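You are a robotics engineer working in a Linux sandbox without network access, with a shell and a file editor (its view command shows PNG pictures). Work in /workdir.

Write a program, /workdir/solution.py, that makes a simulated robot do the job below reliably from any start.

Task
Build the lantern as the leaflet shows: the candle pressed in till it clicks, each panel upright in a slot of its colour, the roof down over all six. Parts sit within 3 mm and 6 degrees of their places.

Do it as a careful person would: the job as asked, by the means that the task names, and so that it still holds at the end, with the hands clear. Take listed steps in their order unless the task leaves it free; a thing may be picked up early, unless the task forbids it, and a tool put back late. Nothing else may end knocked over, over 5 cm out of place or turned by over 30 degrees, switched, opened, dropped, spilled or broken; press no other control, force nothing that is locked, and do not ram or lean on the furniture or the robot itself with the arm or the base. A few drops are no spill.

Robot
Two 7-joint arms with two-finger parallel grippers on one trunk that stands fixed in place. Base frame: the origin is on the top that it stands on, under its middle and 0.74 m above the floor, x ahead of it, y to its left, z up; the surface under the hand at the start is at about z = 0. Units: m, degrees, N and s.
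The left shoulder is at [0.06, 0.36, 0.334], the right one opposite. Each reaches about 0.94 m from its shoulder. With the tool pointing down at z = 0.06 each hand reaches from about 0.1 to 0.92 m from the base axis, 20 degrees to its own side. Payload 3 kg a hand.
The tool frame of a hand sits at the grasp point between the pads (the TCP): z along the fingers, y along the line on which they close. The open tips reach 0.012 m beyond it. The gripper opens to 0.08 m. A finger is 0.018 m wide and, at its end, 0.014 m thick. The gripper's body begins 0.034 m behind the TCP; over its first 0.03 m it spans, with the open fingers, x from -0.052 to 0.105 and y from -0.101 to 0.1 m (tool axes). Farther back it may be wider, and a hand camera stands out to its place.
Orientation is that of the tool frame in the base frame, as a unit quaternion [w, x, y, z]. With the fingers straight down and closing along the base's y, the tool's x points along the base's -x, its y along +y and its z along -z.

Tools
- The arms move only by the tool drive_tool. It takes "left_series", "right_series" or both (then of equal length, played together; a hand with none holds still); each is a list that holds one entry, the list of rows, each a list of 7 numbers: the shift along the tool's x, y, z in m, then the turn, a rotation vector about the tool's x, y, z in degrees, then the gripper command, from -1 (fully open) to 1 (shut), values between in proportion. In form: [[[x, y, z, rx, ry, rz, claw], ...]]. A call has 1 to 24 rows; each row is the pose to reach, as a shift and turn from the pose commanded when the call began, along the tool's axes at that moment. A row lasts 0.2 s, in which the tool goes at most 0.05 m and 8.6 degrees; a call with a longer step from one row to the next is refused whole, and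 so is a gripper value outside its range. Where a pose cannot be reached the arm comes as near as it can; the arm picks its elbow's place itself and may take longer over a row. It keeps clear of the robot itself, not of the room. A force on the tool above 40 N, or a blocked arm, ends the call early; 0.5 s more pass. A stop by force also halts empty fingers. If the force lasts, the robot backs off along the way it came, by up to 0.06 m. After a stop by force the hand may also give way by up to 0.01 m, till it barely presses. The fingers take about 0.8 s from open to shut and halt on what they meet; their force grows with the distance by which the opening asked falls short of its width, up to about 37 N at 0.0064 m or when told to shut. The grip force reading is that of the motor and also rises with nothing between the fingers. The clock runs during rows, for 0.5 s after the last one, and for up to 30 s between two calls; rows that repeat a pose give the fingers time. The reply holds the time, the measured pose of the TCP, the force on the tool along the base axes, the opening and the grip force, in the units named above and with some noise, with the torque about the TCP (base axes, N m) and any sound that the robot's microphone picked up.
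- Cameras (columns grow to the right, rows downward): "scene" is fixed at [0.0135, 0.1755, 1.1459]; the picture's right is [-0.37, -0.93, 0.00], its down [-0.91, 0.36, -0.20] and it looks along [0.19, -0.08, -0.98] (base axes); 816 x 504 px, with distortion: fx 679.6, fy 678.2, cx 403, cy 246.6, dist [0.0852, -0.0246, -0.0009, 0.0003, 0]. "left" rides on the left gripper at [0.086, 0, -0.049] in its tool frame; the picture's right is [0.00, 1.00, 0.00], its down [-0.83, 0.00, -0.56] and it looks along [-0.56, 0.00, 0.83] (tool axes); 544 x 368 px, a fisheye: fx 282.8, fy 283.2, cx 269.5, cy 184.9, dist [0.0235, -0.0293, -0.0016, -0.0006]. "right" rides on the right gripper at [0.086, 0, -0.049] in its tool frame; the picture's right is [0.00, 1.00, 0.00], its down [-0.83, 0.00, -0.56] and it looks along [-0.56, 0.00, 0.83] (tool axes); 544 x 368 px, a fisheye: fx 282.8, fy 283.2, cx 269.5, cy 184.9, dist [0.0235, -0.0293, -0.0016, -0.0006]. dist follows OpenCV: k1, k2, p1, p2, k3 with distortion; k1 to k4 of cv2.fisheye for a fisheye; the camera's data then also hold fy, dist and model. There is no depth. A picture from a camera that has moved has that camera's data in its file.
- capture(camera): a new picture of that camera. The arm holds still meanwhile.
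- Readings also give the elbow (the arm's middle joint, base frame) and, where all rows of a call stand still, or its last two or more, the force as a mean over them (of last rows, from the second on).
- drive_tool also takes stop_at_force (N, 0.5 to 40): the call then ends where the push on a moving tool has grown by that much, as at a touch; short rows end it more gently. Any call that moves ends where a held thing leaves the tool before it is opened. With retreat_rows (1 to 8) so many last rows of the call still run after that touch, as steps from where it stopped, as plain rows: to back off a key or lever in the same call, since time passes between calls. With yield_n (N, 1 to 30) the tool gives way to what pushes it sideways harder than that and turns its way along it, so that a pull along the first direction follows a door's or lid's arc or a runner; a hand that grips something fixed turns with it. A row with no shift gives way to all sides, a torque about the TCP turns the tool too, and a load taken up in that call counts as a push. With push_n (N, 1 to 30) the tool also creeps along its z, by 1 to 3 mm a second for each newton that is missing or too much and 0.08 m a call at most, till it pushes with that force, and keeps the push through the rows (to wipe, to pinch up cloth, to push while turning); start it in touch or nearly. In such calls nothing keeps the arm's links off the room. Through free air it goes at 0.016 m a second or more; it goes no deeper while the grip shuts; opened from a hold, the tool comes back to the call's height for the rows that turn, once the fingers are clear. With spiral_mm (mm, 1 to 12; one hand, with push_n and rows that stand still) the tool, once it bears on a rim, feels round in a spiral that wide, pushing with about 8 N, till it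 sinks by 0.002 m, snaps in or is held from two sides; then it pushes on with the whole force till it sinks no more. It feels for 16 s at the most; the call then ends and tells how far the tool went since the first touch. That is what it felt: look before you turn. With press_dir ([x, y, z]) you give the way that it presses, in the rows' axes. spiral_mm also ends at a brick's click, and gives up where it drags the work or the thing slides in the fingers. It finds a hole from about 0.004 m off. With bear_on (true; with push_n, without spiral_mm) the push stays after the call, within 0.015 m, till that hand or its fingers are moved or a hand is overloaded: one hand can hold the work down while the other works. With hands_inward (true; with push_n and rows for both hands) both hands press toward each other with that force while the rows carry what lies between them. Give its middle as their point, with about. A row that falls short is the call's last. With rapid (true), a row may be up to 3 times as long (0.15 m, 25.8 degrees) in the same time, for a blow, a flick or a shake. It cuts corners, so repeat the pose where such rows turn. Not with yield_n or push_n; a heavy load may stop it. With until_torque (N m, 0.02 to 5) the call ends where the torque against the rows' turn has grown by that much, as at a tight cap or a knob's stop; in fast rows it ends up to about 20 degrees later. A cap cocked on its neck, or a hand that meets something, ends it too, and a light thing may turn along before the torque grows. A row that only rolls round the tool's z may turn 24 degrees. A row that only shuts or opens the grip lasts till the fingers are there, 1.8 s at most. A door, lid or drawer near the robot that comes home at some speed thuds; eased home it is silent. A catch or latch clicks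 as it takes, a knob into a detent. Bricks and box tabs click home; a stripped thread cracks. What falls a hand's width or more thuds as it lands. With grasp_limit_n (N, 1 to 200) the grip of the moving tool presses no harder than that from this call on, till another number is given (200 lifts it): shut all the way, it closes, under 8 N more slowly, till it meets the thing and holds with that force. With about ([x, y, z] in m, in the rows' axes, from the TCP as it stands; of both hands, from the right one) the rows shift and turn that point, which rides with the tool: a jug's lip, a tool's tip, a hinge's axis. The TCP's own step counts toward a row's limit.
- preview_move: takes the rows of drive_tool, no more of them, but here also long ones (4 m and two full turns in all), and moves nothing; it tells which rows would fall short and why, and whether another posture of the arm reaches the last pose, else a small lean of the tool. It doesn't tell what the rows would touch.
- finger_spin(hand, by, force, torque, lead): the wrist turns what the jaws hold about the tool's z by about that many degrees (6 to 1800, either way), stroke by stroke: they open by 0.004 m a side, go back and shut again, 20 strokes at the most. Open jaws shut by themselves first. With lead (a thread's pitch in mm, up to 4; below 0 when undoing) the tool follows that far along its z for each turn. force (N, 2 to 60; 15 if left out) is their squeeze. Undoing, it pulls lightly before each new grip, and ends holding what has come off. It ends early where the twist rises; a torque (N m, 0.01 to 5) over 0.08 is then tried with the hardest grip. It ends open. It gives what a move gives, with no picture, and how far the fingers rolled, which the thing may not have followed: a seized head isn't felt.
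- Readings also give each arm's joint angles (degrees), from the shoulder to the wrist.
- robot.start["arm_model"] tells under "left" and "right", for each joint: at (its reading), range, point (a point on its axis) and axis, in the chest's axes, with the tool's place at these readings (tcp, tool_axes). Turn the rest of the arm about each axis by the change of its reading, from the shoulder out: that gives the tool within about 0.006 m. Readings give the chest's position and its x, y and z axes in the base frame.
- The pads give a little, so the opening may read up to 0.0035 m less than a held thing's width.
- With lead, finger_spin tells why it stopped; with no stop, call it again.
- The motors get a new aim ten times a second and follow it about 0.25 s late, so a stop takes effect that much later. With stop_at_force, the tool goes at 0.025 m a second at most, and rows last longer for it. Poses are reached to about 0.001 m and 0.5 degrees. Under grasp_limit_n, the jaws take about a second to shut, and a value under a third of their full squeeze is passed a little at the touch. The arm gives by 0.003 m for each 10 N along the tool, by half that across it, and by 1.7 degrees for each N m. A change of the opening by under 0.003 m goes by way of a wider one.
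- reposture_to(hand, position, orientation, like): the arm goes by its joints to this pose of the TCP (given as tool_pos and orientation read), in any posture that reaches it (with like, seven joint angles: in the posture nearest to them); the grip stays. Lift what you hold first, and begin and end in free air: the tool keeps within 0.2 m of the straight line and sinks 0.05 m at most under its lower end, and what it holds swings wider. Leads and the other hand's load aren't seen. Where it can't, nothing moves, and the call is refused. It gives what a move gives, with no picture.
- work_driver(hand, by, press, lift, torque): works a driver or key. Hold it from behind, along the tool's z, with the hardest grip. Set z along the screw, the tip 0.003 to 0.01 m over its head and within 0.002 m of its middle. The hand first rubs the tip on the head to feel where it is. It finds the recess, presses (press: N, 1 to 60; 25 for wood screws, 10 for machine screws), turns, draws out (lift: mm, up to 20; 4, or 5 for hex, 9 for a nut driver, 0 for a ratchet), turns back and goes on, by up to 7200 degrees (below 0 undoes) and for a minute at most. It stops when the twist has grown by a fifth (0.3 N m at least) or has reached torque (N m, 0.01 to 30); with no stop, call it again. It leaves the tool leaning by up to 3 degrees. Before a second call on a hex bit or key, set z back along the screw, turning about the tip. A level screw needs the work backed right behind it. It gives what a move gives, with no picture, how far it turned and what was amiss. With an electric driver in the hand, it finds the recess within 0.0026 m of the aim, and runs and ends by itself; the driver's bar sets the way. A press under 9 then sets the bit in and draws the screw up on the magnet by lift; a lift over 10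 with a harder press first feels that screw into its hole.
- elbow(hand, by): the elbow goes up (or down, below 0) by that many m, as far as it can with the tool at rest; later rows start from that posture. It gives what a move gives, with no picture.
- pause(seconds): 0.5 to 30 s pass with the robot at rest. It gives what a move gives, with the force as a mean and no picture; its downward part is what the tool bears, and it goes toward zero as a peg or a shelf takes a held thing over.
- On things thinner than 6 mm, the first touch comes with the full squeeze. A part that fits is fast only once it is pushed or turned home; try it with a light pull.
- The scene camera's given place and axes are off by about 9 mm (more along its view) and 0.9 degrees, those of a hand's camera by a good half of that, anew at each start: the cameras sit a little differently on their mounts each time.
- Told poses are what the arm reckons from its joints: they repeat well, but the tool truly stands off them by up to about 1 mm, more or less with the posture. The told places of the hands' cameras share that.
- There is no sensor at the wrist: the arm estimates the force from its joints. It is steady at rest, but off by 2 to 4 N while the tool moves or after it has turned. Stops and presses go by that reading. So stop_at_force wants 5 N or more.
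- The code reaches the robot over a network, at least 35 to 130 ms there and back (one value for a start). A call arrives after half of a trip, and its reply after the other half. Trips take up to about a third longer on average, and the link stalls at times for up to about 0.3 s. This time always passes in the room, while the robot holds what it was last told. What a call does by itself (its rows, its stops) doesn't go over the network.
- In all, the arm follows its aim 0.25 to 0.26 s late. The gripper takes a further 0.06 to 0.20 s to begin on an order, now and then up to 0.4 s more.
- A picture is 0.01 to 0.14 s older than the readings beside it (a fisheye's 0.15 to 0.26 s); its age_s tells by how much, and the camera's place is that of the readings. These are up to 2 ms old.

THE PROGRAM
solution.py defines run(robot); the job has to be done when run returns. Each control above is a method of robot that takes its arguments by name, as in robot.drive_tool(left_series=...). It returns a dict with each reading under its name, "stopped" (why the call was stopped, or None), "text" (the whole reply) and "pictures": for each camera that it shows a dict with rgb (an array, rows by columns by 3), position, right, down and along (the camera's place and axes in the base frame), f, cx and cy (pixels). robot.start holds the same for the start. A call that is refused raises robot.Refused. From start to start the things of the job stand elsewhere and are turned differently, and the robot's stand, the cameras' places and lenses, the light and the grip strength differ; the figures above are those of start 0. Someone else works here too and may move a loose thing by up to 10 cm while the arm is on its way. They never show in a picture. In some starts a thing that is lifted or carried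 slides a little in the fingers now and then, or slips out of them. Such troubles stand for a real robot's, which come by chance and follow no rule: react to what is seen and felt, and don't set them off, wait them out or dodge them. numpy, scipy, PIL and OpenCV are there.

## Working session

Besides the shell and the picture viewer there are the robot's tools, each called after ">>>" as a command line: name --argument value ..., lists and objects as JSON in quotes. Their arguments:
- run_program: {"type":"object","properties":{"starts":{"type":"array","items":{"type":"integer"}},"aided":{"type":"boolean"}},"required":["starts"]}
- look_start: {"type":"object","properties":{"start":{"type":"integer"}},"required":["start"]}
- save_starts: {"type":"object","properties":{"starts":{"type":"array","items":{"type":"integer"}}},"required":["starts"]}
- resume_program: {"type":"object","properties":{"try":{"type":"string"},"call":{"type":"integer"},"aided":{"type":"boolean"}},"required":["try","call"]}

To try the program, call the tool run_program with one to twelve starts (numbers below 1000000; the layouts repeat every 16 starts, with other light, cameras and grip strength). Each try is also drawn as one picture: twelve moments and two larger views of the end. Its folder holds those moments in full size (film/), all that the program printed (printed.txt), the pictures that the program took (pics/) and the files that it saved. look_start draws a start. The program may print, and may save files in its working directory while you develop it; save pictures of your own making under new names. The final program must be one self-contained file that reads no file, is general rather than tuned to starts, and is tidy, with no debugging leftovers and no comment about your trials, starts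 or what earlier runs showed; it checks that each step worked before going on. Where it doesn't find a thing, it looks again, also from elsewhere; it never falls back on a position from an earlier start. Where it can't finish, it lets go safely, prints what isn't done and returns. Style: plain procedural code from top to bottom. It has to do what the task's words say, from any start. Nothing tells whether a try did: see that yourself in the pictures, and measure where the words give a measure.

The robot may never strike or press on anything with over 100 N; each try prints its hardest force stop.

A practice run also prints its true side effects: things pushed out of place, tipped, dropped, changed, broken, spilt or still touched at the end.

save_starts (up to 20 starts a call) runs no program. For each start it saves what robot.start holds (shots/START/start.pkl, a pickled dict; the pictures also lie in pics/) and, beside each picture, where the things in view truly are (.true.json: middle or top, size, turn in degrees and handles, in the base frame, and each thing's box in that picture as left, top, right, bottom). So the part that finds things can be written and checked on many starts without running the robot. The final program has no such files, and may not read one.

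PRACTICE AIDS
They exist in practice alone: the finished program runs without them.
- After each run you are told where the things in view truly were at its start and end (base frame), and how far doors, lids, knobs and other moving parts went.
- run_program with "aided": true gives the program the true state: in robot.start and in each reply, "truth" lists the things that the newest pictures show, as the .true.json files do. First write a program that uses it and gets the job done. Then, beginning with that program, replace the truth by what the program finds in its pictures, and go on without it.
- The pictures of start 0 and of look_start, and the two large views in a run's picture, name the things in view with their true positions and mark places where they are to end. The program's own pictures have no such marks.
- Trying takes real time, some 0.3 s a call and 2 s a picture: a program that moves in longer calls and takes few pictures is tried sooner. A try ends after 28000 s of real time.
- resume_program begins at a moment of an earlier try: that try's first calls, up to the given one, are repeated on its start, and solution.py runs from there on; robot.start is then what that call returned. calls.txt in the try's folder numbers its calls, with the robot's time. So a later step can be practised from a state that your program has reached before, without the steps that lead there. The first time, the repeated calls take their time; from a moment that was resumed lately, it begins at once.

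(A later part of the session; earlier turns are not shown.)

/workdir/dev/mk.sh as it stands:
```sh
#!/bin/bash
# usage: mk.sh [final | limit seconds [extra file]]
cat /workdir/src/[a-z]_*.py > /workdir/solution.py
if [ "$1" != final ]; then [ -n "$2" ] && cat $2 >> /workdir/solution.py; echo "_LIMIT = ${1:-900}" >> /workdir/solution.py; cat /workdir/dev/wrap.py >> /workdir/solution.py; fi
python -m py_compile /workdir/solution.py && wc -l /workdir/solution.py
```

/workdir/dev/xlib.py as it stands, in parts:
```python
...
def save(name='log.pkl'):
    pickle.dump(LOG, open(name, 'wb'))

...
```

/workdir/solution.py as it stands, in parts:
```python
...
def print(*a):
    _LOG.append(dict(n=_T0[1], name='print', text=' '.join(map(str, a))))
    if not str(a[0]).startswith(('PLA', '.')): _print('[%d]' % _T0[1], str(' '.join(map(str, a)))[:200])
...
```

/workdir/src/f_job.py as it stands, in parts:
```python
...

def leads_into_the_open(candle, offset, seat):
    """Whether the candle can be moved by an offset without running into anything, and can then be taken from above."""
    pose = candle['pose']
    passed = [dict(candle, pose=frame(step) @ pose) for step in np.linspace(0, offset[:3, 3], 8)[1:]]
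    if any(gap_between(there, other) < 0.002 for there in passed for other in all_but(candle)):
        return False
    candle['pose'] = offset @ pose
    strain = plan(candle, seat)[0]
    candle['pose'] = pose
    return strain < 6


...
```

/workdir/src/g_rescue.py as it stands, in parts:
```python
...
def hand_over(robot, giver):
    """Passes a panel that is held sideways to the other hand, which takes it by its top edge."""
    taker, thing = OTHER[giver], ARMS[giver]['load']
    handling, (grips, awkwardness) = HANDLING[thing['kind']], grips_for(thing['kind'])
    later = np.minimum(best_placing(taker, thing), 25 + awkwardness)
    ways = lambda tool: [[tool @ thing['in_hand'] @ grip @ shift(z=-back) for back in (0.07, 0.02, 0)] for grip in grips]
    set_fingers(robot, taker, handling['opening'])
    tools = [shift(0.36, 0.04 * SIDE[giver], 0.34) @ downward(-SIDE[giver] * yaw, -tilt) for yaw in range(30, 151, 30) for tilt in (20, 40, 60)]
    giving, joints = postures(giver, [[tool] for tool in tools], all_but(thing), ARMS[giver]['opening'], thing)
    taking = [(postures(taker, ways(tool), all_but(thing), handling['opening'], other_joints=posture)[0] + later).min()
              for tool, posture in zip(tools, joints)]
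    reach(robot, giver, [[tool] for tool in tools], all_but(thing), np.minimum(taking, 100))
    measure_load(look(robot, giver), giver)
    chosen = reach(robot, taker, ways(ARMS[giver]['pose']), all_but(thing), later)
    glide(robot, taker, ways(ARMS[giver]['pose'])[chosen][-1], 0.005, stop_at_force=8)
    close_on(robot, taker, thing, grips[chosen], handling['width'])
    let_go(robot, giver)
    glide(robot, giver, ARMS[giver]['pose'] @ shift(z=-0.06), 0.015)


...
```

```bash
cd /workdir/dev; cp -r ../src ../old/src_i; ./mk.sh final; cd ..; python - <<'E'
import ast,re,collections
s=open('solution.py').read(); t=ast.parse(s)
names=[n.name for n in t.body if isinstance(n,(ast.FunctionDef,ast.ClassDef))]+[x.id for n in t.body if isinstance(n,ast.Assign) for x in n.targets if isinstance(x,ast.Name)]+[a.asname or a.name for n in t.body if isinstance(n,(ast.Import,ast.ImportFrom)) for a in n.names]
used=collections.Counter(n.id for n in ast.walk(t) if isinstance(n,ast.Name) and isinstance(n.ctx,ast.Load))
print('unused',[n for n in names if not used[n]],'dups',[n for n,c in collections.Counter(names).items() if c>1])
import builtins
for f in t.body:
    if isinstance(f,ast.FunctionDef):
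        st={n.id for n in ast.walk(f) if isinstance(n,ast.Name) and isinstance(n.ctx,ast.Store)}|{a.arg for n in ast.walk(f) if isinstance(n,ast.arguments) for a in n.args+n.kwonlyargs+[x for x in (n.vararg,n.kwarg) if x]}|{n.name for n in ast.walk(f) if isinstance(n,(ast.FunctionDef,ast.ExceptHandler)) and n is not f and n.name}
        ld={n.id for n in ast.walk(f) if isinstance(n,ast.Name) and isinstance(n.ctx,ast.Load)}
        if st-ld-{'_'}: print(f.name,'unused local',st-ld-{'_'})
        und=ld-st-set(names)-set(dir(builtins))
        if und: print(f.name,'undefined',und)
print(max(map(len,s.split('\n'))), re.findall(r'open\(|truth|pickle|start \d',s))
E
cat src/b_see.py
```

```text
1709 /workdir/solution.py
unused ['run'] dups []
hand_over unused local {'giving'}
148 ['open(', 'open(']

# ---------------------------------------------------------------- seeing

# Hue, half width of the hue band, least and most saturation.
PAINT = {'pink': (328, 22, 0.38, 1.05), 'green': (135, 35, 0.33, 1.05), 'orange': (26, 11, 0.66, 1.05),
         'yellow': (43, 9, 0.42, 1.05), 'red': (0, 12, 0.5, 1.05), 'wood': (33, 12, 0.22, 0.62)}
# How far a fit may move a part along three axes, and about them in radians.
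ON_TABLE = np.array([0.05, 0.05, 1e-5, 1e-5, 1e-5, 1.0])


def balanced(rgb):
    """The picture with its colour cast and exposure taken out, so that the table is a middle grey."""
    image = cv2.GaussianBlur(np.asarray(rgb, np.float32), (0, 0), 0.6)
    pixels = image[::4, ::4].reshape(-1, 3)
    pixels = pixels[(pixels.min(1) > 45) & (pixels.max(1) < 235)]
    gain = np.ones(3, np.float32)
    for spread in (0.3, 0.15, 0.1):
        tinted = pixels * gain
        grey = tinted[np.ptp(tinted, axis=1) < spread * tinted.max(1)]
        if len(grey) > 100:
            gain *= 128 / np.percentile(grey.mean(1), 40) / np.median(grey / grey.mean(1, keepdims=True), axis=0)
            pixels = pixels[np.ptp(tinted, axis=1) < 0.5 * tinted.max(1)]
    return image * gain


def make_view(hand, picture, tool, opening):
    axes = Rotation.from_matrix(np.array([picture[k] for k in ('right', 'down', 'along')]).T).as_matrix()
    fingers = [(FINGER, tool @ turn('z', side) @ shift(y=opening / 2)) for side in (0, 180)]
    return dict(picture, hand=hand, told=frame(picture['position'], axes), image=balanced(picture['rgb']), fingers=fingers)


def eye(view):
    return view['told'] @ nudge(MOUNT[view['hand']])


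def lens(view, points):
    """The pixels of points that are given in the fisheye camera's own axes."""
    k, off_axis = view['dist'], np.hypot(points[..., 0], points[..., 1]) + 1e-9
    theta = np.arctan2(off_axis, points[..., 2])
    square = np.minimum(theta, 1.2) ** 2
    scale = theta * (1 + square * (k[0] + square * (k[1] + square * (k[2] + square * k[3])))) / off_axis
    return points[..., :2] * scale[..., None] * [view['f'], view['fy']] + [view['cx'], view['cy']]


def project(view, points):
    return lens(view, apply(inverse(eye(view)), points))


def sample(image, pixels):
    pixels = np.ascontiguousarray(pixels, np.float32)
    return cv2.remap(image, pixels[..., 0], pixels[..., 1], cv2.INTER_LINEAR)


def in_picture(view, pixels):
    size = np.array(view['image'].shape[1::-1])
    inside = ((pixels > 3) & (pixels < size - 4)).all(-1)
    return inside & (np.linalg.norm(pixels - [view['cx'], view['cy']], axis=-1) < 1.02 * view['f'])


def ramp(x):
    return np.clip(0.5 + x, 0, 1)


def likeness(rgb, colour):
    """How much, from 0 to 1, each pixel looks like a colour."""
    hsv = cv2.cvtColor(np.asarray(rgb, np.float32).reshape(1, -1, 3), cv2.COLOR_RGB2HSV).reshape(rgb.shape)
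    hue, saturation, value = hsv[..., 0], hsv[..., 1], hsv[..., 2]
    if colour == 'white':
        return ramp((0.3 - saturation) / 0.1) * ramp((value - 70) / 20)
    if colour == 'bright':
        return ramp((0.3 - saturation) / 0.1) * ramp((value - 165) / 30)
    middle, width, least, most = PAINT[colour]
    off = np.abs((hue - middle + 180) % 360 - 180)
    return ramp((width - off) / 6) * ramp((saturation - least) / 0.1) * ramp((most - saturation) / 0.1) * ramp((value - 35) / 20)


def hidden(points, origin, bodies):
    """Which points lie behind one of the bodies (shape, pose) as seen from the origin."""
    behind = np.zeros(len(points), bool)
    for shape, pose in bodies:
        local, source = apply(inverse(pose), points), apply(inverse(pose), origin)
        for part in shape:
            normals, offsets = part['planes'][:, :3], part['planes'][:, 3] + 0.0003
            a, b = local @ normals.T + offsets, source @ normals.T + offsets
            crossing = a / np.where(a == b, 1e-12, a - b)
            enter = np.where(a > 0, np.where(b > 0, 2, crossing), 0).max(1)
            behind |= enter < np.where((a <= 0) & (b > 0), crossing, 1).min(1)
    return behind


def outline(view, shape, pose, others):
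    """The visible points on the outlines of a shape's coloured bodies, their pixels, outward normals there and colours."""
    to_camera = inverse(eye(view)) @ pose
    painted = [part for part in shape if part['colour']]
    points, along, left, right = np.vstack([part['edges'] for part in painted]).transpose(1, 0, 2)
    colours = np.concatenate([[part['colour']] * len(part['edges']) for part in painted])
    rays = inverse(to_camera)[:3, 3] - points
    pixels, ahead, aside = (lens(view, apply(to_camera, points + 1e-4 * step)) for step in (0, along, left + right))
    normals = (ahead - pixels)[:, ::-1] * [1, -1]
    normals *= (np.sign(((aside - pixels) * normals).sum(1)) / (np.linalg.norm(normals, axis=1) + 1e-12))[:, None]
    seen = (((rays * left).sum(1) > 0) != ((rays * right).sum(1) > 0)) & in_picture(view, pixels)
    seen[seen] = ~hidden(apply(pose, points[seen]), eye(view)[:3, 3], [(shape, pose), *others, *view['fingers']])
    return points[seen], pixels[seen], normals[seen], colours[seen]


def find_edges(view, pixels, normals, colours, reach):
    """How many pixels along each normal the picture shows an edge of that colour, and whether it shows one."""
    steps = np.arange(-reach - 2, reach + 2.01, 0.5)
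    lines = pixels[:, None] + steps[None, :, None] * normals[:, None]
    rgb = sum(sample(view['image'], lines + k * normals[:, None, ::-1] * [1, -1]) for k in (-1, 0, 1)) / 3
    like = np.zeros(rgb.shape[:2])
    for colour in set(colours):
        like[colours == colour] = likeness(rgb[colours == colour], colour)
    darker_outside = rgb[:, :-8].sum(2) > rgb[:, 8:].sum(2)
    match = like[:, :-8] * np.where((colours == 'white')[:, None], 0.6 + 0.4 * darker_outside, 1.1 - like[:, 8:])
    steps, slope = steps[4:-4], np.linalg.norm(rgb[:, 5:-3] - rgb[:, 3:-5], axis=2)
    peak = np.pad((slope[:, 1:-1] >= slope[:, :-2]) & (slope[:, 1:-1] > slope[:, 2:]), ((0, 0), (1, 1)))
    best = (peak * match * np.minimum(slope, 25) * np.exp(-(steps / reach) ** 2)).argmax(1).clip(1, len(steps) - 2)
    rows = np.arange(len(best))
    before, top, after = (slope[rows, best + k] for k in (-1, 0, 1))
    found = peak[rows, best] & (match[rows, best] > 0.3) & (top > 6)
    return steps[best] + 0.25 * (before - after) / np.minimum(before - 2 * top + after, -1e-6), found


def fit(views, shape, pose, others=(), freedom=ON_TABLE, pivot=None, reaches=(8, 5, 3, 2, 2), calibrate=None):
    """Moves a shape till its outline lies on the pictures' edges; with calibrate, that hand's camera moves too.

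    It moves along the pivot's axes, else its own. Returns its pose and, per view, the share of the outline that met an edge."""
    pivot = pose if pivot is None else pivot
    moved = lambda state: pivot @ nudge(state[:6]) @ inverse(pivot) @ pose
    spread = np.r_[freedom, [0.005] * 3 + [0.01] * 3] if calibrate else freedom
    state = np.r_[np.zeros(6), MOUNT[calibrate]] if calibrate else np.zeros(6)
    others = [(thing['shape'], thing['pose']) for thing in others]

    def misfits(state, matches):
        mounts = {**MOUNT, calibrate: state[6:]}
        return [((lens(view, apply(inverse(view['told'] @ nudge(mounts[view['hand']])) @ moved(state), points)) - pixels)
                 * normals).sum(1) for view, (points, pixels, normals) in zip(views, matches)]

    for reach in reaches:
        matches, totals = [], []
        for view in views:
            points, pixels, normals, colours = outline(view, shape, moved(state), others)
            offsets, found = find_edges(view, pixels, normals, colours, reach) if len(points) else np.zeros((2, 0), bool)
            matches.append((points[found], (pixels + offsets[:, None] * normals)[found], normals[found]))
            totals.append(max(len(points), 15))
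        error = np.concatenate(misfits(state, matches))
        slopes = np.stack([(np.concatenate(misfits(state + 1e-5 * e, matches)) - error) / 1e-5 for e in np.eye(len(state))], 1)
        step = np.zeros(len(state))
        for scale in np.geomspace(reach, max(0.5, reach / 5), 5):
            weighted = slopes.T / (1 + ((error + slopes @ step) / scale) ** 2) ** 2
            step = -np.linalg.solve(weighted @ slopes + np.diag(spread ** -2.0), weighted @ error + state / spread ** 2)
        state = state + step
        if calibrate:
            MOUNT[calibrate] = state[6:]
    return moved(state), np.array([(np.abs(e) < 1.2).sum() for e in misfits(state, matches)]) / totals


# ---------------------------------------------------------------- searching the table

CELL = 0.002
TABLE = (0.0, 0.72, -0.74, 0.64)


def marks(points, colour, weight):
    return [(*point, colour, weight / len(points)) for point in points]


def grid(xs, ys, zs):
    return [[x, y, z] for x in xs for y in ys for z in zs]


# Points of each part that show a colour, or with a weight below 0 must not show it; then the turns to try.
MARKS = {
    'base': (sum((marks(apply(turn('z', 30 + 60 * k), grid([0.06], (-0.022, 0, 0.022), [0.023])), COLOURS[k % 3], 1 / 6) for k in range(6)), []),
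             range(0, 180, 6)),
    'roof': (marks(ring(0.035, 0.028, 6) + ring(0.07, 0.014, 6), 'yellow', 0.75) + marks([[0, 0, 0.058]], 'red', 0.25)
             + marks(ring(0.079, 0.014, 6, 0.5), 'yellow', -0.6), range(0, 60, 6)),
    'candle': (marks(ring(0.013, 0.019, 8), 'bright', 0.75) + marks([[0, 0, 0.028]], 'yellow', 0.25)
               + marks(ring(0.036, 0.008, 10), 'bright', -1), [0]),
    'holder': (marks(grid(np.linspace(-0.115, 0.115, 8), (-0.02, 0.02), [0.008]), 'wood', 1)
               + marks(grid(np.linspace(-0.11, 0.11, 5), (-0.045, 0.045), [0.008]) + grid((-0.14, 0.14), (-0.015, 0.015), [0.008]), 'wood', -1),
               range(0, 180, 3)),
    'leaflet': (marks([[0.506 * z, y, z] for z in (0.008, 0.058, 0.114) for y in np.linspace(-0.204, 0.204, 9)], 'bright', 1)
                + marks(grid([-0.014], np.linspace(-0.2, 0.2, 9), [0.008]) + grid([0.005], (-0.225, 0.225), [0.008]) * 3, 'bright', -1),
                range(-30, 31, 2)),
    **{colour: (marks(grid((-0.02, -0.007, 0.007, 0.02), [0], [0.114]) + grid((-0.024, 0.024), [0], (0.04, 0.058, 0.08, 0.1)), colour, 1)
                + marks(grid((-0.038, 0.038), [0], (0.08, 0.114)) + grid((-0.015, 0.015), [0], [0.135]), colour, -0.6), range(0, 180, 9))
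       for colour in COLOURS}}


def from_above(views, colour, z, area):
    """A map of the area at one height: how much each cell has the colour, as a mean over the views that show it."""
    x, y = np.meshgrid(*(np.arange(low + 1.5 * CELL, high, 4 * CELL) for low, high in (area[:2], area[2:])), indexing='ij')
    total, count = 0, 0
    for view in views:
        pixels = cv2.resize(project(view, np.stack([x, y, np.full_like(x, z)], -1)).astype(np.float32), None, fx=4, fy=4)
        shown = sample(open_part(view), pixels).astype(np.float32)
        total += shown * cv2.dilate(sample(likeness(view['image'], colour), pixels), np.ones((3, 3), np.uint8))
        count += shown
    return total / np.maximum(count, 1)


def open_part(view):
    """A mask of the part of a picture that is not at its rim nor taken up by the fingers."""
    if 'open' not in view:
        view['open'] = in_picture(view, np.indices(view['image'].shape[1::-1]).T).astype(np.uint8, order='C')
        for shape, pose in view['fingers']:
            for part in shape:
                cv2.fillConvexPoly(view['open'], cv2.convexHull(project(view, apply(pose, part['corners'])).astype(np.int32)), 0)
    return view['open']


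def search(views, kind):
    """The poses on the table at which the views show most of a part's marks, best first, each with its score."""
    points, yaws = MARKS[kind]
    border = round(0.26 / CELL)
    maps = {key: np.pad(from_above(views, *key, TABLE), border) for key in {(colour, z) for _, _, z, colour, _ in points}}
    rows, columns = np.array(next(iter(maps.values())).shape) - 2 * border
    scores = np.zeros((len(yaws), rows, columns), np.float32)
    for score, yaw in zip(scores, yaws):
        cells = np.round(apply(turn('z', yaw), [point[:3] for point in points]) / CELL).astype(int) + border
        for (i, j, _), (_, _, z, colour, weight) in zip(cells, points):
            score += weight * maps[colour, z][i:i + rows, j:j + columns]
        score[:] = cv2.GaussianBlur(score, (0, 0), 1)
    scores[:, :round((0.25 if kind == 'leaflet' else 0.03) / CELL)] = -1  # the robot's own feet are white as well
    found = []
    for _ in range(8):
        k, i, j = np.unravel_index(scores.argmax(), scores.shape)
        found.append((shift(TABLE[0] + i * CELL, TABLE[2] + j * CELL) @ turn('z', yaws[k]), scores[k, i, j]))
        scores[:, max(i - 20, 0):i + 21, max(j - 20, 0):j + 21] = -1
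    return found


# Marks that tell a panel's pose however it lies: its frame, its lamp and the shoulders of its arch, but not its window nor what is around.
PRINTED = {colour: marks(grid((-0.024, 0.024), [0], np.linspace(0.006, 0.109, 6)) + grid((-0.011, 0.011), [0], (0.007, 0.094, 0.108))
                         + [[0, 0, 0.028]], colour, 1)
           + marks(grid((-0.014, 0.014), [0], (0.021, 0.045, 0.075)) + [[0, 0, 0.086]], colour, -0.6)
           + marks(grid((-0.034, 0.034), [0], (0.015, 0.058, 0.1)) + grid((-0.015, 0.015), [0], (-0.007, 0.122)), colour, -0.6)
           for colour in COLOURS}
WORK_AREA = (0.03, 0.56, -0.62, 0.56)


def without_known(view, colour):
    """A view in which the leaflet, and what is known to have the colour, are blacked out."""
    image = view['image'].copy()
    for thing in THINGS:
        for part in thing['shape']:
            if part['colour'] == colour or thing['kind'] == 'leaflet':
                border = cv2.convexHull(project(view, apply(thing['pose'], part['edges'][:, 0])).astype(np.int32))
                cv2.polylines(cv2.fillConvexPoly(image, border, 0), [border], True, 0, 3)
    return dict(view, image=image)


def search_near(views, kind, point):
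    """The pose near a point, turned any way, at which the views show most of a part's marks, and its score."""
    points, middle = PRINTED.get(kind) or MARKS[kind][0], middle_of(kind)
    places, colours, weights = (np.array([mark[k] for mark in points]) for k in (slice(3), 3, 4))
    likes = [(view, colours == colour, likeness(view['image'], colour)) for view in views for colour in set(colours)]
    random = np.random.default_rng(0)
    turns, centres = Rotation.random(20000, random), random.normal(point, 0.02, (20000, 3))
    for scale in np.geomspace(1, 0.12, 12):
        rotations = turns.as_matrix()
        centres[:, 2] = np.maximum(centres[:, 2], (rotations[:, 2] @ (middle - corners_of(SHAPES[kind])).T).max(1))
        world = (places - middle) @ rotations.transpose(0, 2, 1) + centres[:, None]
        scores = 0
        for view, which, like in likes:
            rays = centres - eye(view)[:3, 3]
            facing = np.abs((rays * rotations[:, :, 1]).sum(1)) / np.linalg.norm(rays, axis=1)
            edge_on = (1 - facing / 0.35).clip(0) * (kind in COLOURS)  # seen so, a panel shows its colour all over
            shown = sample(cv2.GaussianBlur(like, (0, 0), 0.5 + 2 * scale), project(view, world[:, which]))
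            scores += (shown @ weights[which].clip(0) * (1 - 0.3 * edge_on)
                       + shown @ weights[which].clip(None, 0) * (1 - edge_on) * (1 - 0.8 * scale))
        parents = np.tile(np.argsort(-scores)[:300], 10)
        pose = frame(centres[parents[0]], rotations[parents[0]]) @ frame(-middle)
        flips = Rotation.from_rotvec(np.outer(random.random(3000) < 0.15, [np.pi, 0, 0]))
        turns = Rotation.from_rotvec(random.normal(0, 0.25 * scale, (3000, 3))) * turns[parents] * flips
        centres = random.normal(centres[parents], 0.008 * scale)
    return pose, scores.max() / len(views)


def search_fallen(views, kind):
    """The best pose for a part, and its score, around the places that show most of its colour with nothing known to account for it."""
    colour, heights = MARKS[kind][0][0][3], (0.008, 0.028, 0.058, 0.1, 0.135)
    views = [without_known(view, colour) for view in views]
    maps = np.array([cv2.GaussianBlur(from_above(views, colour, z, WORK_AREA), (0, 0), 10) for z in heights])
    found = []
    for _ in range(3):
        k, i, j = np.unravel_index(maps.argmax(), maps.shape)
        found.append(search_near(views, kind, [WORK_AREA[0] + i * CELL, WORK_AREA[2] + j * CELL, heights[k]]))
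        maps[:, max(i - 35, 0):i + 36, max(j - 35, 0):j + 36] = 0
    return max(found, key=lambda option: option[1])
```

```bash
cd /workdir/src; sed -i 's/leads_into_the_open/frees_the_candle/' f_job.py; sed -i 's/    giving, joints = postures(giver/    _, joints = postures(giver/' g_rescue.py; cd ../dev; ./mk.sh final; md5sum ../solution.py; cp ../solution.py ../old/solution_final_a.py
```

```text
1709 /workdir/solution.py
16aecae1747492e2b4b880283aa2a099  ../solution.py
```

>>> run_program --starts '[142,143,144,145,146,147]'

```text
start 142: the program ran to its end; ended at 504 s after 288 calls; force stops 0; side effects: none; picture: runs/045_start142/film.png
truly, at the start (base frame, m): lantern base middle [0.221, -0.119, 0.012], turned -53.0 degrees; pink panel middle [0.243, 0.074, 0.064], turned -79.0 degrees; orange panel middle [0.211, 0.243, 0.064], turned -79.0 degrees; green panel middle [0.418, 0.155, 0.064], turned -79.0 degrees; pink panel middle [0.434, 0.071, 0.064], turned -79.0 degrees; orange panel middle [0.45, -0.014, 0.064], turned -79.0 degrees; green panel middle [0.227, 0.159, 0.064], turned -79.0 degrees; lantern roof middle [0.359, -0.457, 0.034], turned -137.0 degrees; battery candle middle [0.206, -0.256, 0.02], turned 173.0 degrees; candle carton middle [0.64, 0.335, 0.035], turned -84.0 degrees; leaflet middle [0.599, -0.165, 0.133], turned -90.0 degrees; panel holder middle [0.434, 0.071, 0.012], turned -79.0 degrees; panel holder middle [0.227, 0.159, 0.012], turned -79.0 degrees; lantern kit carton middle [0.63, -0.595, 0.075], turned -94.0 degrees
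truly, at the end (base frame, m): lantern base middle [0.221, -0.119, 0.012], turned -53.0 degrees; pink panel middle [0.263, -0.087, 0.064], turned -53.0 degrees; orange panel middle [0.214, -0.067, 0.064], turned 7.0 degrees; green panel middle [0.27, -0.139, 0.064], turned -113.0 degrees; pink panel middle [0.18, -0.151, 0.064], turned 127.0 degrees; orange panel middle [0.228, -0.171, 0.064], turned -173.0 degrees; green panel middle [0.173, -0.099, 0.064], turned -113.0 degrees; lantern roof middle [0.221, -0.121, 0.147], turned -52.0 degrees; salt cup middle [0.28, 0.8, 0.018], turned -90.0 degrees; cardamom cup middle [0.26, 0.895, 0.018], turned -90.0 degrees; chili cup middle [0.37, 0.785, 0.018], turned -90.0 degrees; turmeric cup middle [0.35, 0.875, 0.018], turned -90.0 degrees; mustard seed cup middle [0.35, 0.965, 0.018], turned -90.0 degrees; cumin cup middle [0.435, 0.915, 0.018], turned -90.0 degrees; saffron box middle [0.2, -1.095, 0.01], turned -82.0 degrees; cardamom box middle [0.32, -1.115, 0.01], turned -96.0 degrees

start 143: the program ran to its end; ended at 537 s after 279 calls; force stops 0; side effects: none; picture: runs/045_start143/film.png
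truly, at the start (base frame, m): lantern base middle [0.29, -0.243, 0.012], turned -166.0 degrees; pink panel middle [0.157, -0.073, 0.064], turned -77.0 degrees; orange panel middle [0.117, 0.094, 0.064], turned -77.0 degrees; green panel middle [0.268, 0.185, 0.064], turned -71.0 degrees; pink panel middle [0.296, 0.104, 0.064], turned -71.0 degrees; orange panel middle [0.324, 0.022, 0.064], turned -71.0 degrees; green panel middle [0.137, 0.01, 0.064], turned -77.0 degrees; lantern roof middle [0.221, -0.515, 0.034], turned 33.0 degrees; battery candle middle [0.132, -0.223, 0.02], turned 129.0 degrees; leaflet middle [0.553, -0.218, 0.133], turned -89.0 degrees; candle carton middle [0.59, 0.285, 0.035], turned -84.0 degrees; lantern kit carton middle [0.58, -0.645, 0.075], turned -94.0 degrees; panel holder middle [0.296, 0.104, 0.012], turned -71.0 degrees
truly, at the end (base frame, m): lantern base middle [0.314, -0.242, 0.012], turned -165.0 degrees; pink panel middle [0.327, -0.293, 0.064], turned -165.0 degrees; orange panel middle [0.365, -0.256, 0.064], turned 74.0 degrees; green panel middle [0.352, -0.205, 0.064], turned -45.0 degrees; pink panel middle [0.301, -0.191, 0.064], turned 14.0 degrees; orange panel middle [0.264, -0.227, 0.064], turned -105.0 degrees; green panel middle [0.277, -0.278, 0.064], turned -45.0 degrees; lantern roof middle [0.314, -0.242, 0.147], turned 75.0 degrees; battery candle middle [0.314, -0.242, 0.026], turned 148.0 degrees; turmeric cup middle [0.3, 0.825, 0.018], turned -90.0 degrees; chili cup middle [0.32, 0.735, 0.018], turned -90.0 degrees; salt cup middle [0.23, 0.75, 0.018], turned -90.0 degrees; cumin cup middle [0.385, 0.865, 0.018], turned -90.0 degrees; lantern kit carton middle [0.58, -0.645, 0.075], turned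 -94.0 degrees; gift card carton middle [0.59, -0.995, 0.055], turned -86.0 degrees

start 144: the program ran to its end; ended at 465 s after 267 calls; force stops 0; side effects: none; picture: runs/045_start144/film.png
truly, at the start (base frame, m): lantern base middle [0.354, 0.045, 0.012], turned -178.0 degrees; pink panel middle [0.252, 0.201, 0.064], turned -88.0 degrees; orange panel middle [0.247, 0.373, 0.064], turned -88.0 degrees; green panel middle [0.374, 0.426, 0.064], turned -89.0 degrees; pink panel middle [0.376, 0.34, 0.064], turned -89.0 degrees; orange panel middle [0.378, 0.254, 0.064], turned -89.0 degrees; green panel middle [0.25, 0.287, 0.064], turned -88.0 degrees; lantern roof middle [0.337, -0.39, 0.034], turned 140.0 degrees; battery candle middle [0.157, -0.108, 0.02], turned -159.0 degrees; leaflet middle [0.603, 0.053, 0.133], turned -87.0 degrees; panel holder middle [0.376, 0.34, 0.012], turned -89.0 degrees; candle carton middle [0.64, 0.485, 0.035], turned -84.0 degrees; panel holder middle [0.25, 0.287, 0.012], turned -88.0 degrees
truly, at the end (base frame, m): lantern base middle [0.354, 0.045, 0.012], turned -178.0 degrees; pink panel middle [0.355, -0.008, 0.064], turned -178.0 degrees; orange panel middle [0.308, 0.07, 0.064], turned 62.0 degrees; green panel middle [0.398, 0.073, 0.064], turned 122.0 degrees; pink panel middle [0.352, 0.097, 0.064], turned -178.0 degrees; orange panel middle [0.4, 0.02, 0.064], turned -118.0 degrees; green panel middle [0.309, 0.017, 0.064], turned -58.0 degrees; lantern roof middle [0.353, 0.044, 0.147], turned 62.0 degrees; battery candle middle [0.354, 0.045, 0.026], turned -177.0 degrees; salt cup middle [0.28, 0.95, 0.018], turned -90.0 degrees; saffron box middle [0.2, -0.945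, 0.01], turned -82.0 degrees; chili cup middle [0.37, 0.935, 0.018], turned -90.0 degrees; cardamom box middle [0.32, -0.965, 0.01], turned -96.0 degrees; cardamom cup middle [0.26, 1.045, 0.018], turned -90.0 degrees; turmeric cup middle [0.35, 1.025, 0.018], turned -90.0 degrees; cumin cup middle [0.435, 1.065, 0.018], turned -90.0 degrees

start 145: the program ran to its end; ended at 504 s after 289 calls; force stops 0; side effects: none; picture: runs/045_start145/film.png
truly, at the start (base frame, m): lantern base middle [0.27, -0.077, 0.012], turned 100.0 degrees; pink panel middle [0.14, 0.003, 0.064], turned -90.0 degrees; orange panel middle [0.138, 0.175, 0.064], turned -90.0 degrees; green panel middle [0.291, 0.244, 0.064], turned -85.0 degrees; pink panel middle [0.299, 0.158, 0.064], turned -85.0 degrees; orange panel middle [0.306, 0.073, 0.064], turned -85.0 degrees; green panel middle [0.139, 0.089, 0.064], turned -90.0 degrees; lantern roof middle [0.231, -0.32, 0.034], turned -148.0 degrees; battery candle middle [0.298, -0.474, 0.02], turned -98.0 degrees; candle carton middle [0.59, 0.335, 0.035], turned -84.0 degrees; leaflet middle [0.558, -0.16, 0.133], turned -91.0 degrees; lantern kit carton middle [0.58, -0.595, 0.075], turned -94.0 degrees; panel holder middle [0.299, 0.158, 0.012], turned -85.0 degrees
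truly, at the end (base frame, m): lantern base middle [0.269, -0.077, 0.012], turned 99.0 degrees; pink panel middle [0.217, -0.085, 0.064], turned -81.0 degrees; orange panel middle [0.287, -0.028, 0.064], turned 159.0 degrees; green panel middle [0.235, -0.037, 0.064], turned -141.0 degrees; pink panel middle [0.321, -0.069, 0.064], turned -81.0 degrees; orange panel middle [0.25, -0.126, 0.064], turned -21.0 degrees; green panel middle [0.302, -0.118, 0.064], turned -141.0 degrees; lantern roof middle [0.269, -0.078, 0.147], turned -141.0 degrees; battery candle middle [0.269, -0.077, 0.026], turned -39.0 degrees; salt cup middle [0.23, 0.8, 0.018], turned -90.0 degrees; chili cup middle [0.32, 0.785, 0.018], turned -90.0 degrees; cardamom cup middle [0.21, 0.895, 0.018], turned -90.0 degrees; turmeric cup middle [0.3, 0.875, 0.018], turned -90.0 degrees; mustard seed cup middle [0.3, 0.965, 0.018], turned -90.0 degrees; cumin cup middle [0.385, 0.915, 0.018], turned -90.0 degrees; lantern kit carton middle [0.58, -0.595, 0.075], turned -94.0 degrees
the right arm refused to move: it found no way there; nothing moved
the right arm refused to move: it found no way there; nothing moved

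start 146: the program ran to its end; ended at 454 s after 259 calls; force stops 0; side effects: none; picture: runs/045_start146/film.png
truly, at the start (base frame, m): lantern base middle [0.247, -0.003, 0.012], turned -104.0 degrees; pink panel middle [0.277, 0.166, 0.064], turned -93.0 degrees; orange panel middle [0.286, 0.338, 0.064], turned -93.0 degrees; green panel middle [0.388, 0.345, 0.064], turned -90.0 degrees; pink panel middle [0.388, 0.259, 0.064], turned -90.0 degrees; orange panel middle [0.389, 0.173, 0.064], turned -90.0 degrees; green panel middle [0.281, 0.252, 0.064], turned -93.0 degrees; lantern roof middle [0.179, -0.23, 0.034], turned -178.0 degrees; battery candle middle [0.395, 0.01, 0.02], turned -23.0 degrees; leaflet middle [0.555, 0.097, 0.133], turned -87.0 degrees; candle carton middle [0.64, 0.485, 0.035], turned -84.0 degrees; panel holder middle [0.388, 0.259, 0.012], turned -90.0 degrees; panel holder middle [0.281, 0.252, 0.012], turned -93.0 degrees
truly, at the end (base frame, m): lantern base middle [0.247, -0.004, 0.012], turned -104.0 degrees; pink panel middle [0.196, 0.008, 0.064], turned -104.0 degrees; green panel middle [0.232, 0.046, 0.064], turned -164.0 degrees; pink panel middle [0.298, -0.017, 0.064], turned -104.0 degrees; orange panel middle [0.211, -0.042, 0.064], turned 136.0 degrees; green panel middle [0.261, -0.055, 0.064], turned -164.0 degrees; lantern roof middle [0.247, -0.005, 0.147], turned -164.0 degrees; battery candle middle [0.247, -0.004, 0.026], turned -47.0 degrees; cardamom box middle [0.32, -0.965, 0.01], turned -96.0 degrees; saffron box middle [0.2, -0.945, 0.01], turned -82.0 degrees; salt cup middle [0.28, 0.95, 0.018], turned -90.0 degrees; chili cup middle [0.37, 0.935, 0.018],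 turned -90.0 degrees; cardamom cup middle [0.26, 1.045, 0.018], turned -90.0 degrees; turmeric cup middle [0.35, 1.025, 0.018], turned -90.0 degrees; gift card carton middle [0.64, -0.795, 0.055], turned -86.0 degrees; cumin cup middle [0.435, 1.065, 0.018], turned -90.0 degrees

start 147: the program ran to its end; ended at 467 s after 258 calls; force stops 0; side effects: none; picture: runs/045_start147/film.png
truly, at the start (base frame, m): lantern base middle [0.343, -0.218, 0.012], turned -19.0 degrees; pink panel middle [0.205, -0.001, 0.064], turned -95.0 degrees; orange panel middle [0.22, 0.17, 0.064], turned -95.0 degrees; green panel middle [0.428, 0.209, 0.064], turned -116.0 degrees; pink panel middle [0.39, 0.131, 0.064], turned -116.0 degrees; orange panel middle [0.352, 0.054, 0.064], turned -116.0 degrees; green panel middle [0.213, 0.085, 0.064], turned -95.0 degrees; lantern roof middle [0.256, -0.432, 0.034], turned 99.0 degrees; battery candle middle [0.442, -0.395, 0.02], turned -163.0 degrees; leaflet middle [0.596, -0.15, 0.133], turned -86.0 degrees; panel holder middle [0.39, 0.131, 0.012], turned -116.0 degrees; lantern kit carton middle [0.63, -0.595, 0.075], turned -94.0 degrees; candle carton middle [0.64, 0.335, 0.035], turned -84.0 degrees; panel holder middle [0.213, 0.085, 0.012], turned -95.0 degrees
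truly, at the end (base frame, m): lantern base middle [0.343, -0.219, 0.012], turned -20.0 degrees; pink panel middle [0.325, -0.268, 0.064], turned -20.0 degrees; orange panel middle [0.377, -0.259, 0.064], turned -140.0 degrees; green panel middle [0.291, -0.228, 0.064], turned 101.0 degrees; pink panel middle [0.361, -0.169, 0.064], turned 161.0 degrees; orange panel middle [0.309, -0.178, 0.064], turned -139.0 degrees; lantern roof middle [0.343, -0.218, 0.147], turned 40.0 degrees; salt cup middle [0.28, 0.8, 0.018], turned -90.0 degrees; cardamom cup middle [0.26, 0.895, 0.018], turned -90.0 degrees; chili cup middle [0.37, 0.785, 0.018], turned -90.0 degrees; turmeric cup middle [0.35, 0.875, 0.018], turned -90.0 degrees; mustard seed cup middle [0.35, 0.965, 0.018], turned -90.0 degrees; cumin cup middle [0.435, 0.915, 0.018], turned -90.0 degrees; saffron box middle [0.2, -1.095, 0.01], turned -82.0 degrees; cardamom box middle [0.32, -1.115, 0.01], turned -96.0 degrees
```

```bash
cd /workdir/runs; for d in 045_*; do echo "$d: $(cat $d/printed.txt | tr '\n' '|')"; done; ls 045_start142 045_start142/film; python - <<'E'
from PIL import Image
import glob
ds=sorted(glob.glob('/workdir/runs/045_*'))
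out=Image.new('RGB',(1920,800))
for k,d in enumerate(ds):
    fs=sorted(glob.glob(d+'/pics/*.png'))
    im=Image.open(fs[-1]).resize((640,400)); out.paste(im,(k%3*640,k//3*400))
out.save('/workdir/view/a.png')
E
```

```text
045_start142: 
045_start143: 
045_start144: 
045_start145: the right arm refused to move: it found no way there; nothing moved|the right arm refused to move: it found no way there; nothing moved|
045_start146: 
045_start147: 
045_start142:
calls.txt
film
film.png
pics
printed.txt
solution.py

045_start142/film:
00_0s.png
01_24s.png
02_50s.png
03_78s.png
04_106s.png
05_135s.png
06_170s.png
07_215s.png
08_274s.png
09_338s.png
10_419s.png
11_504s.png
```

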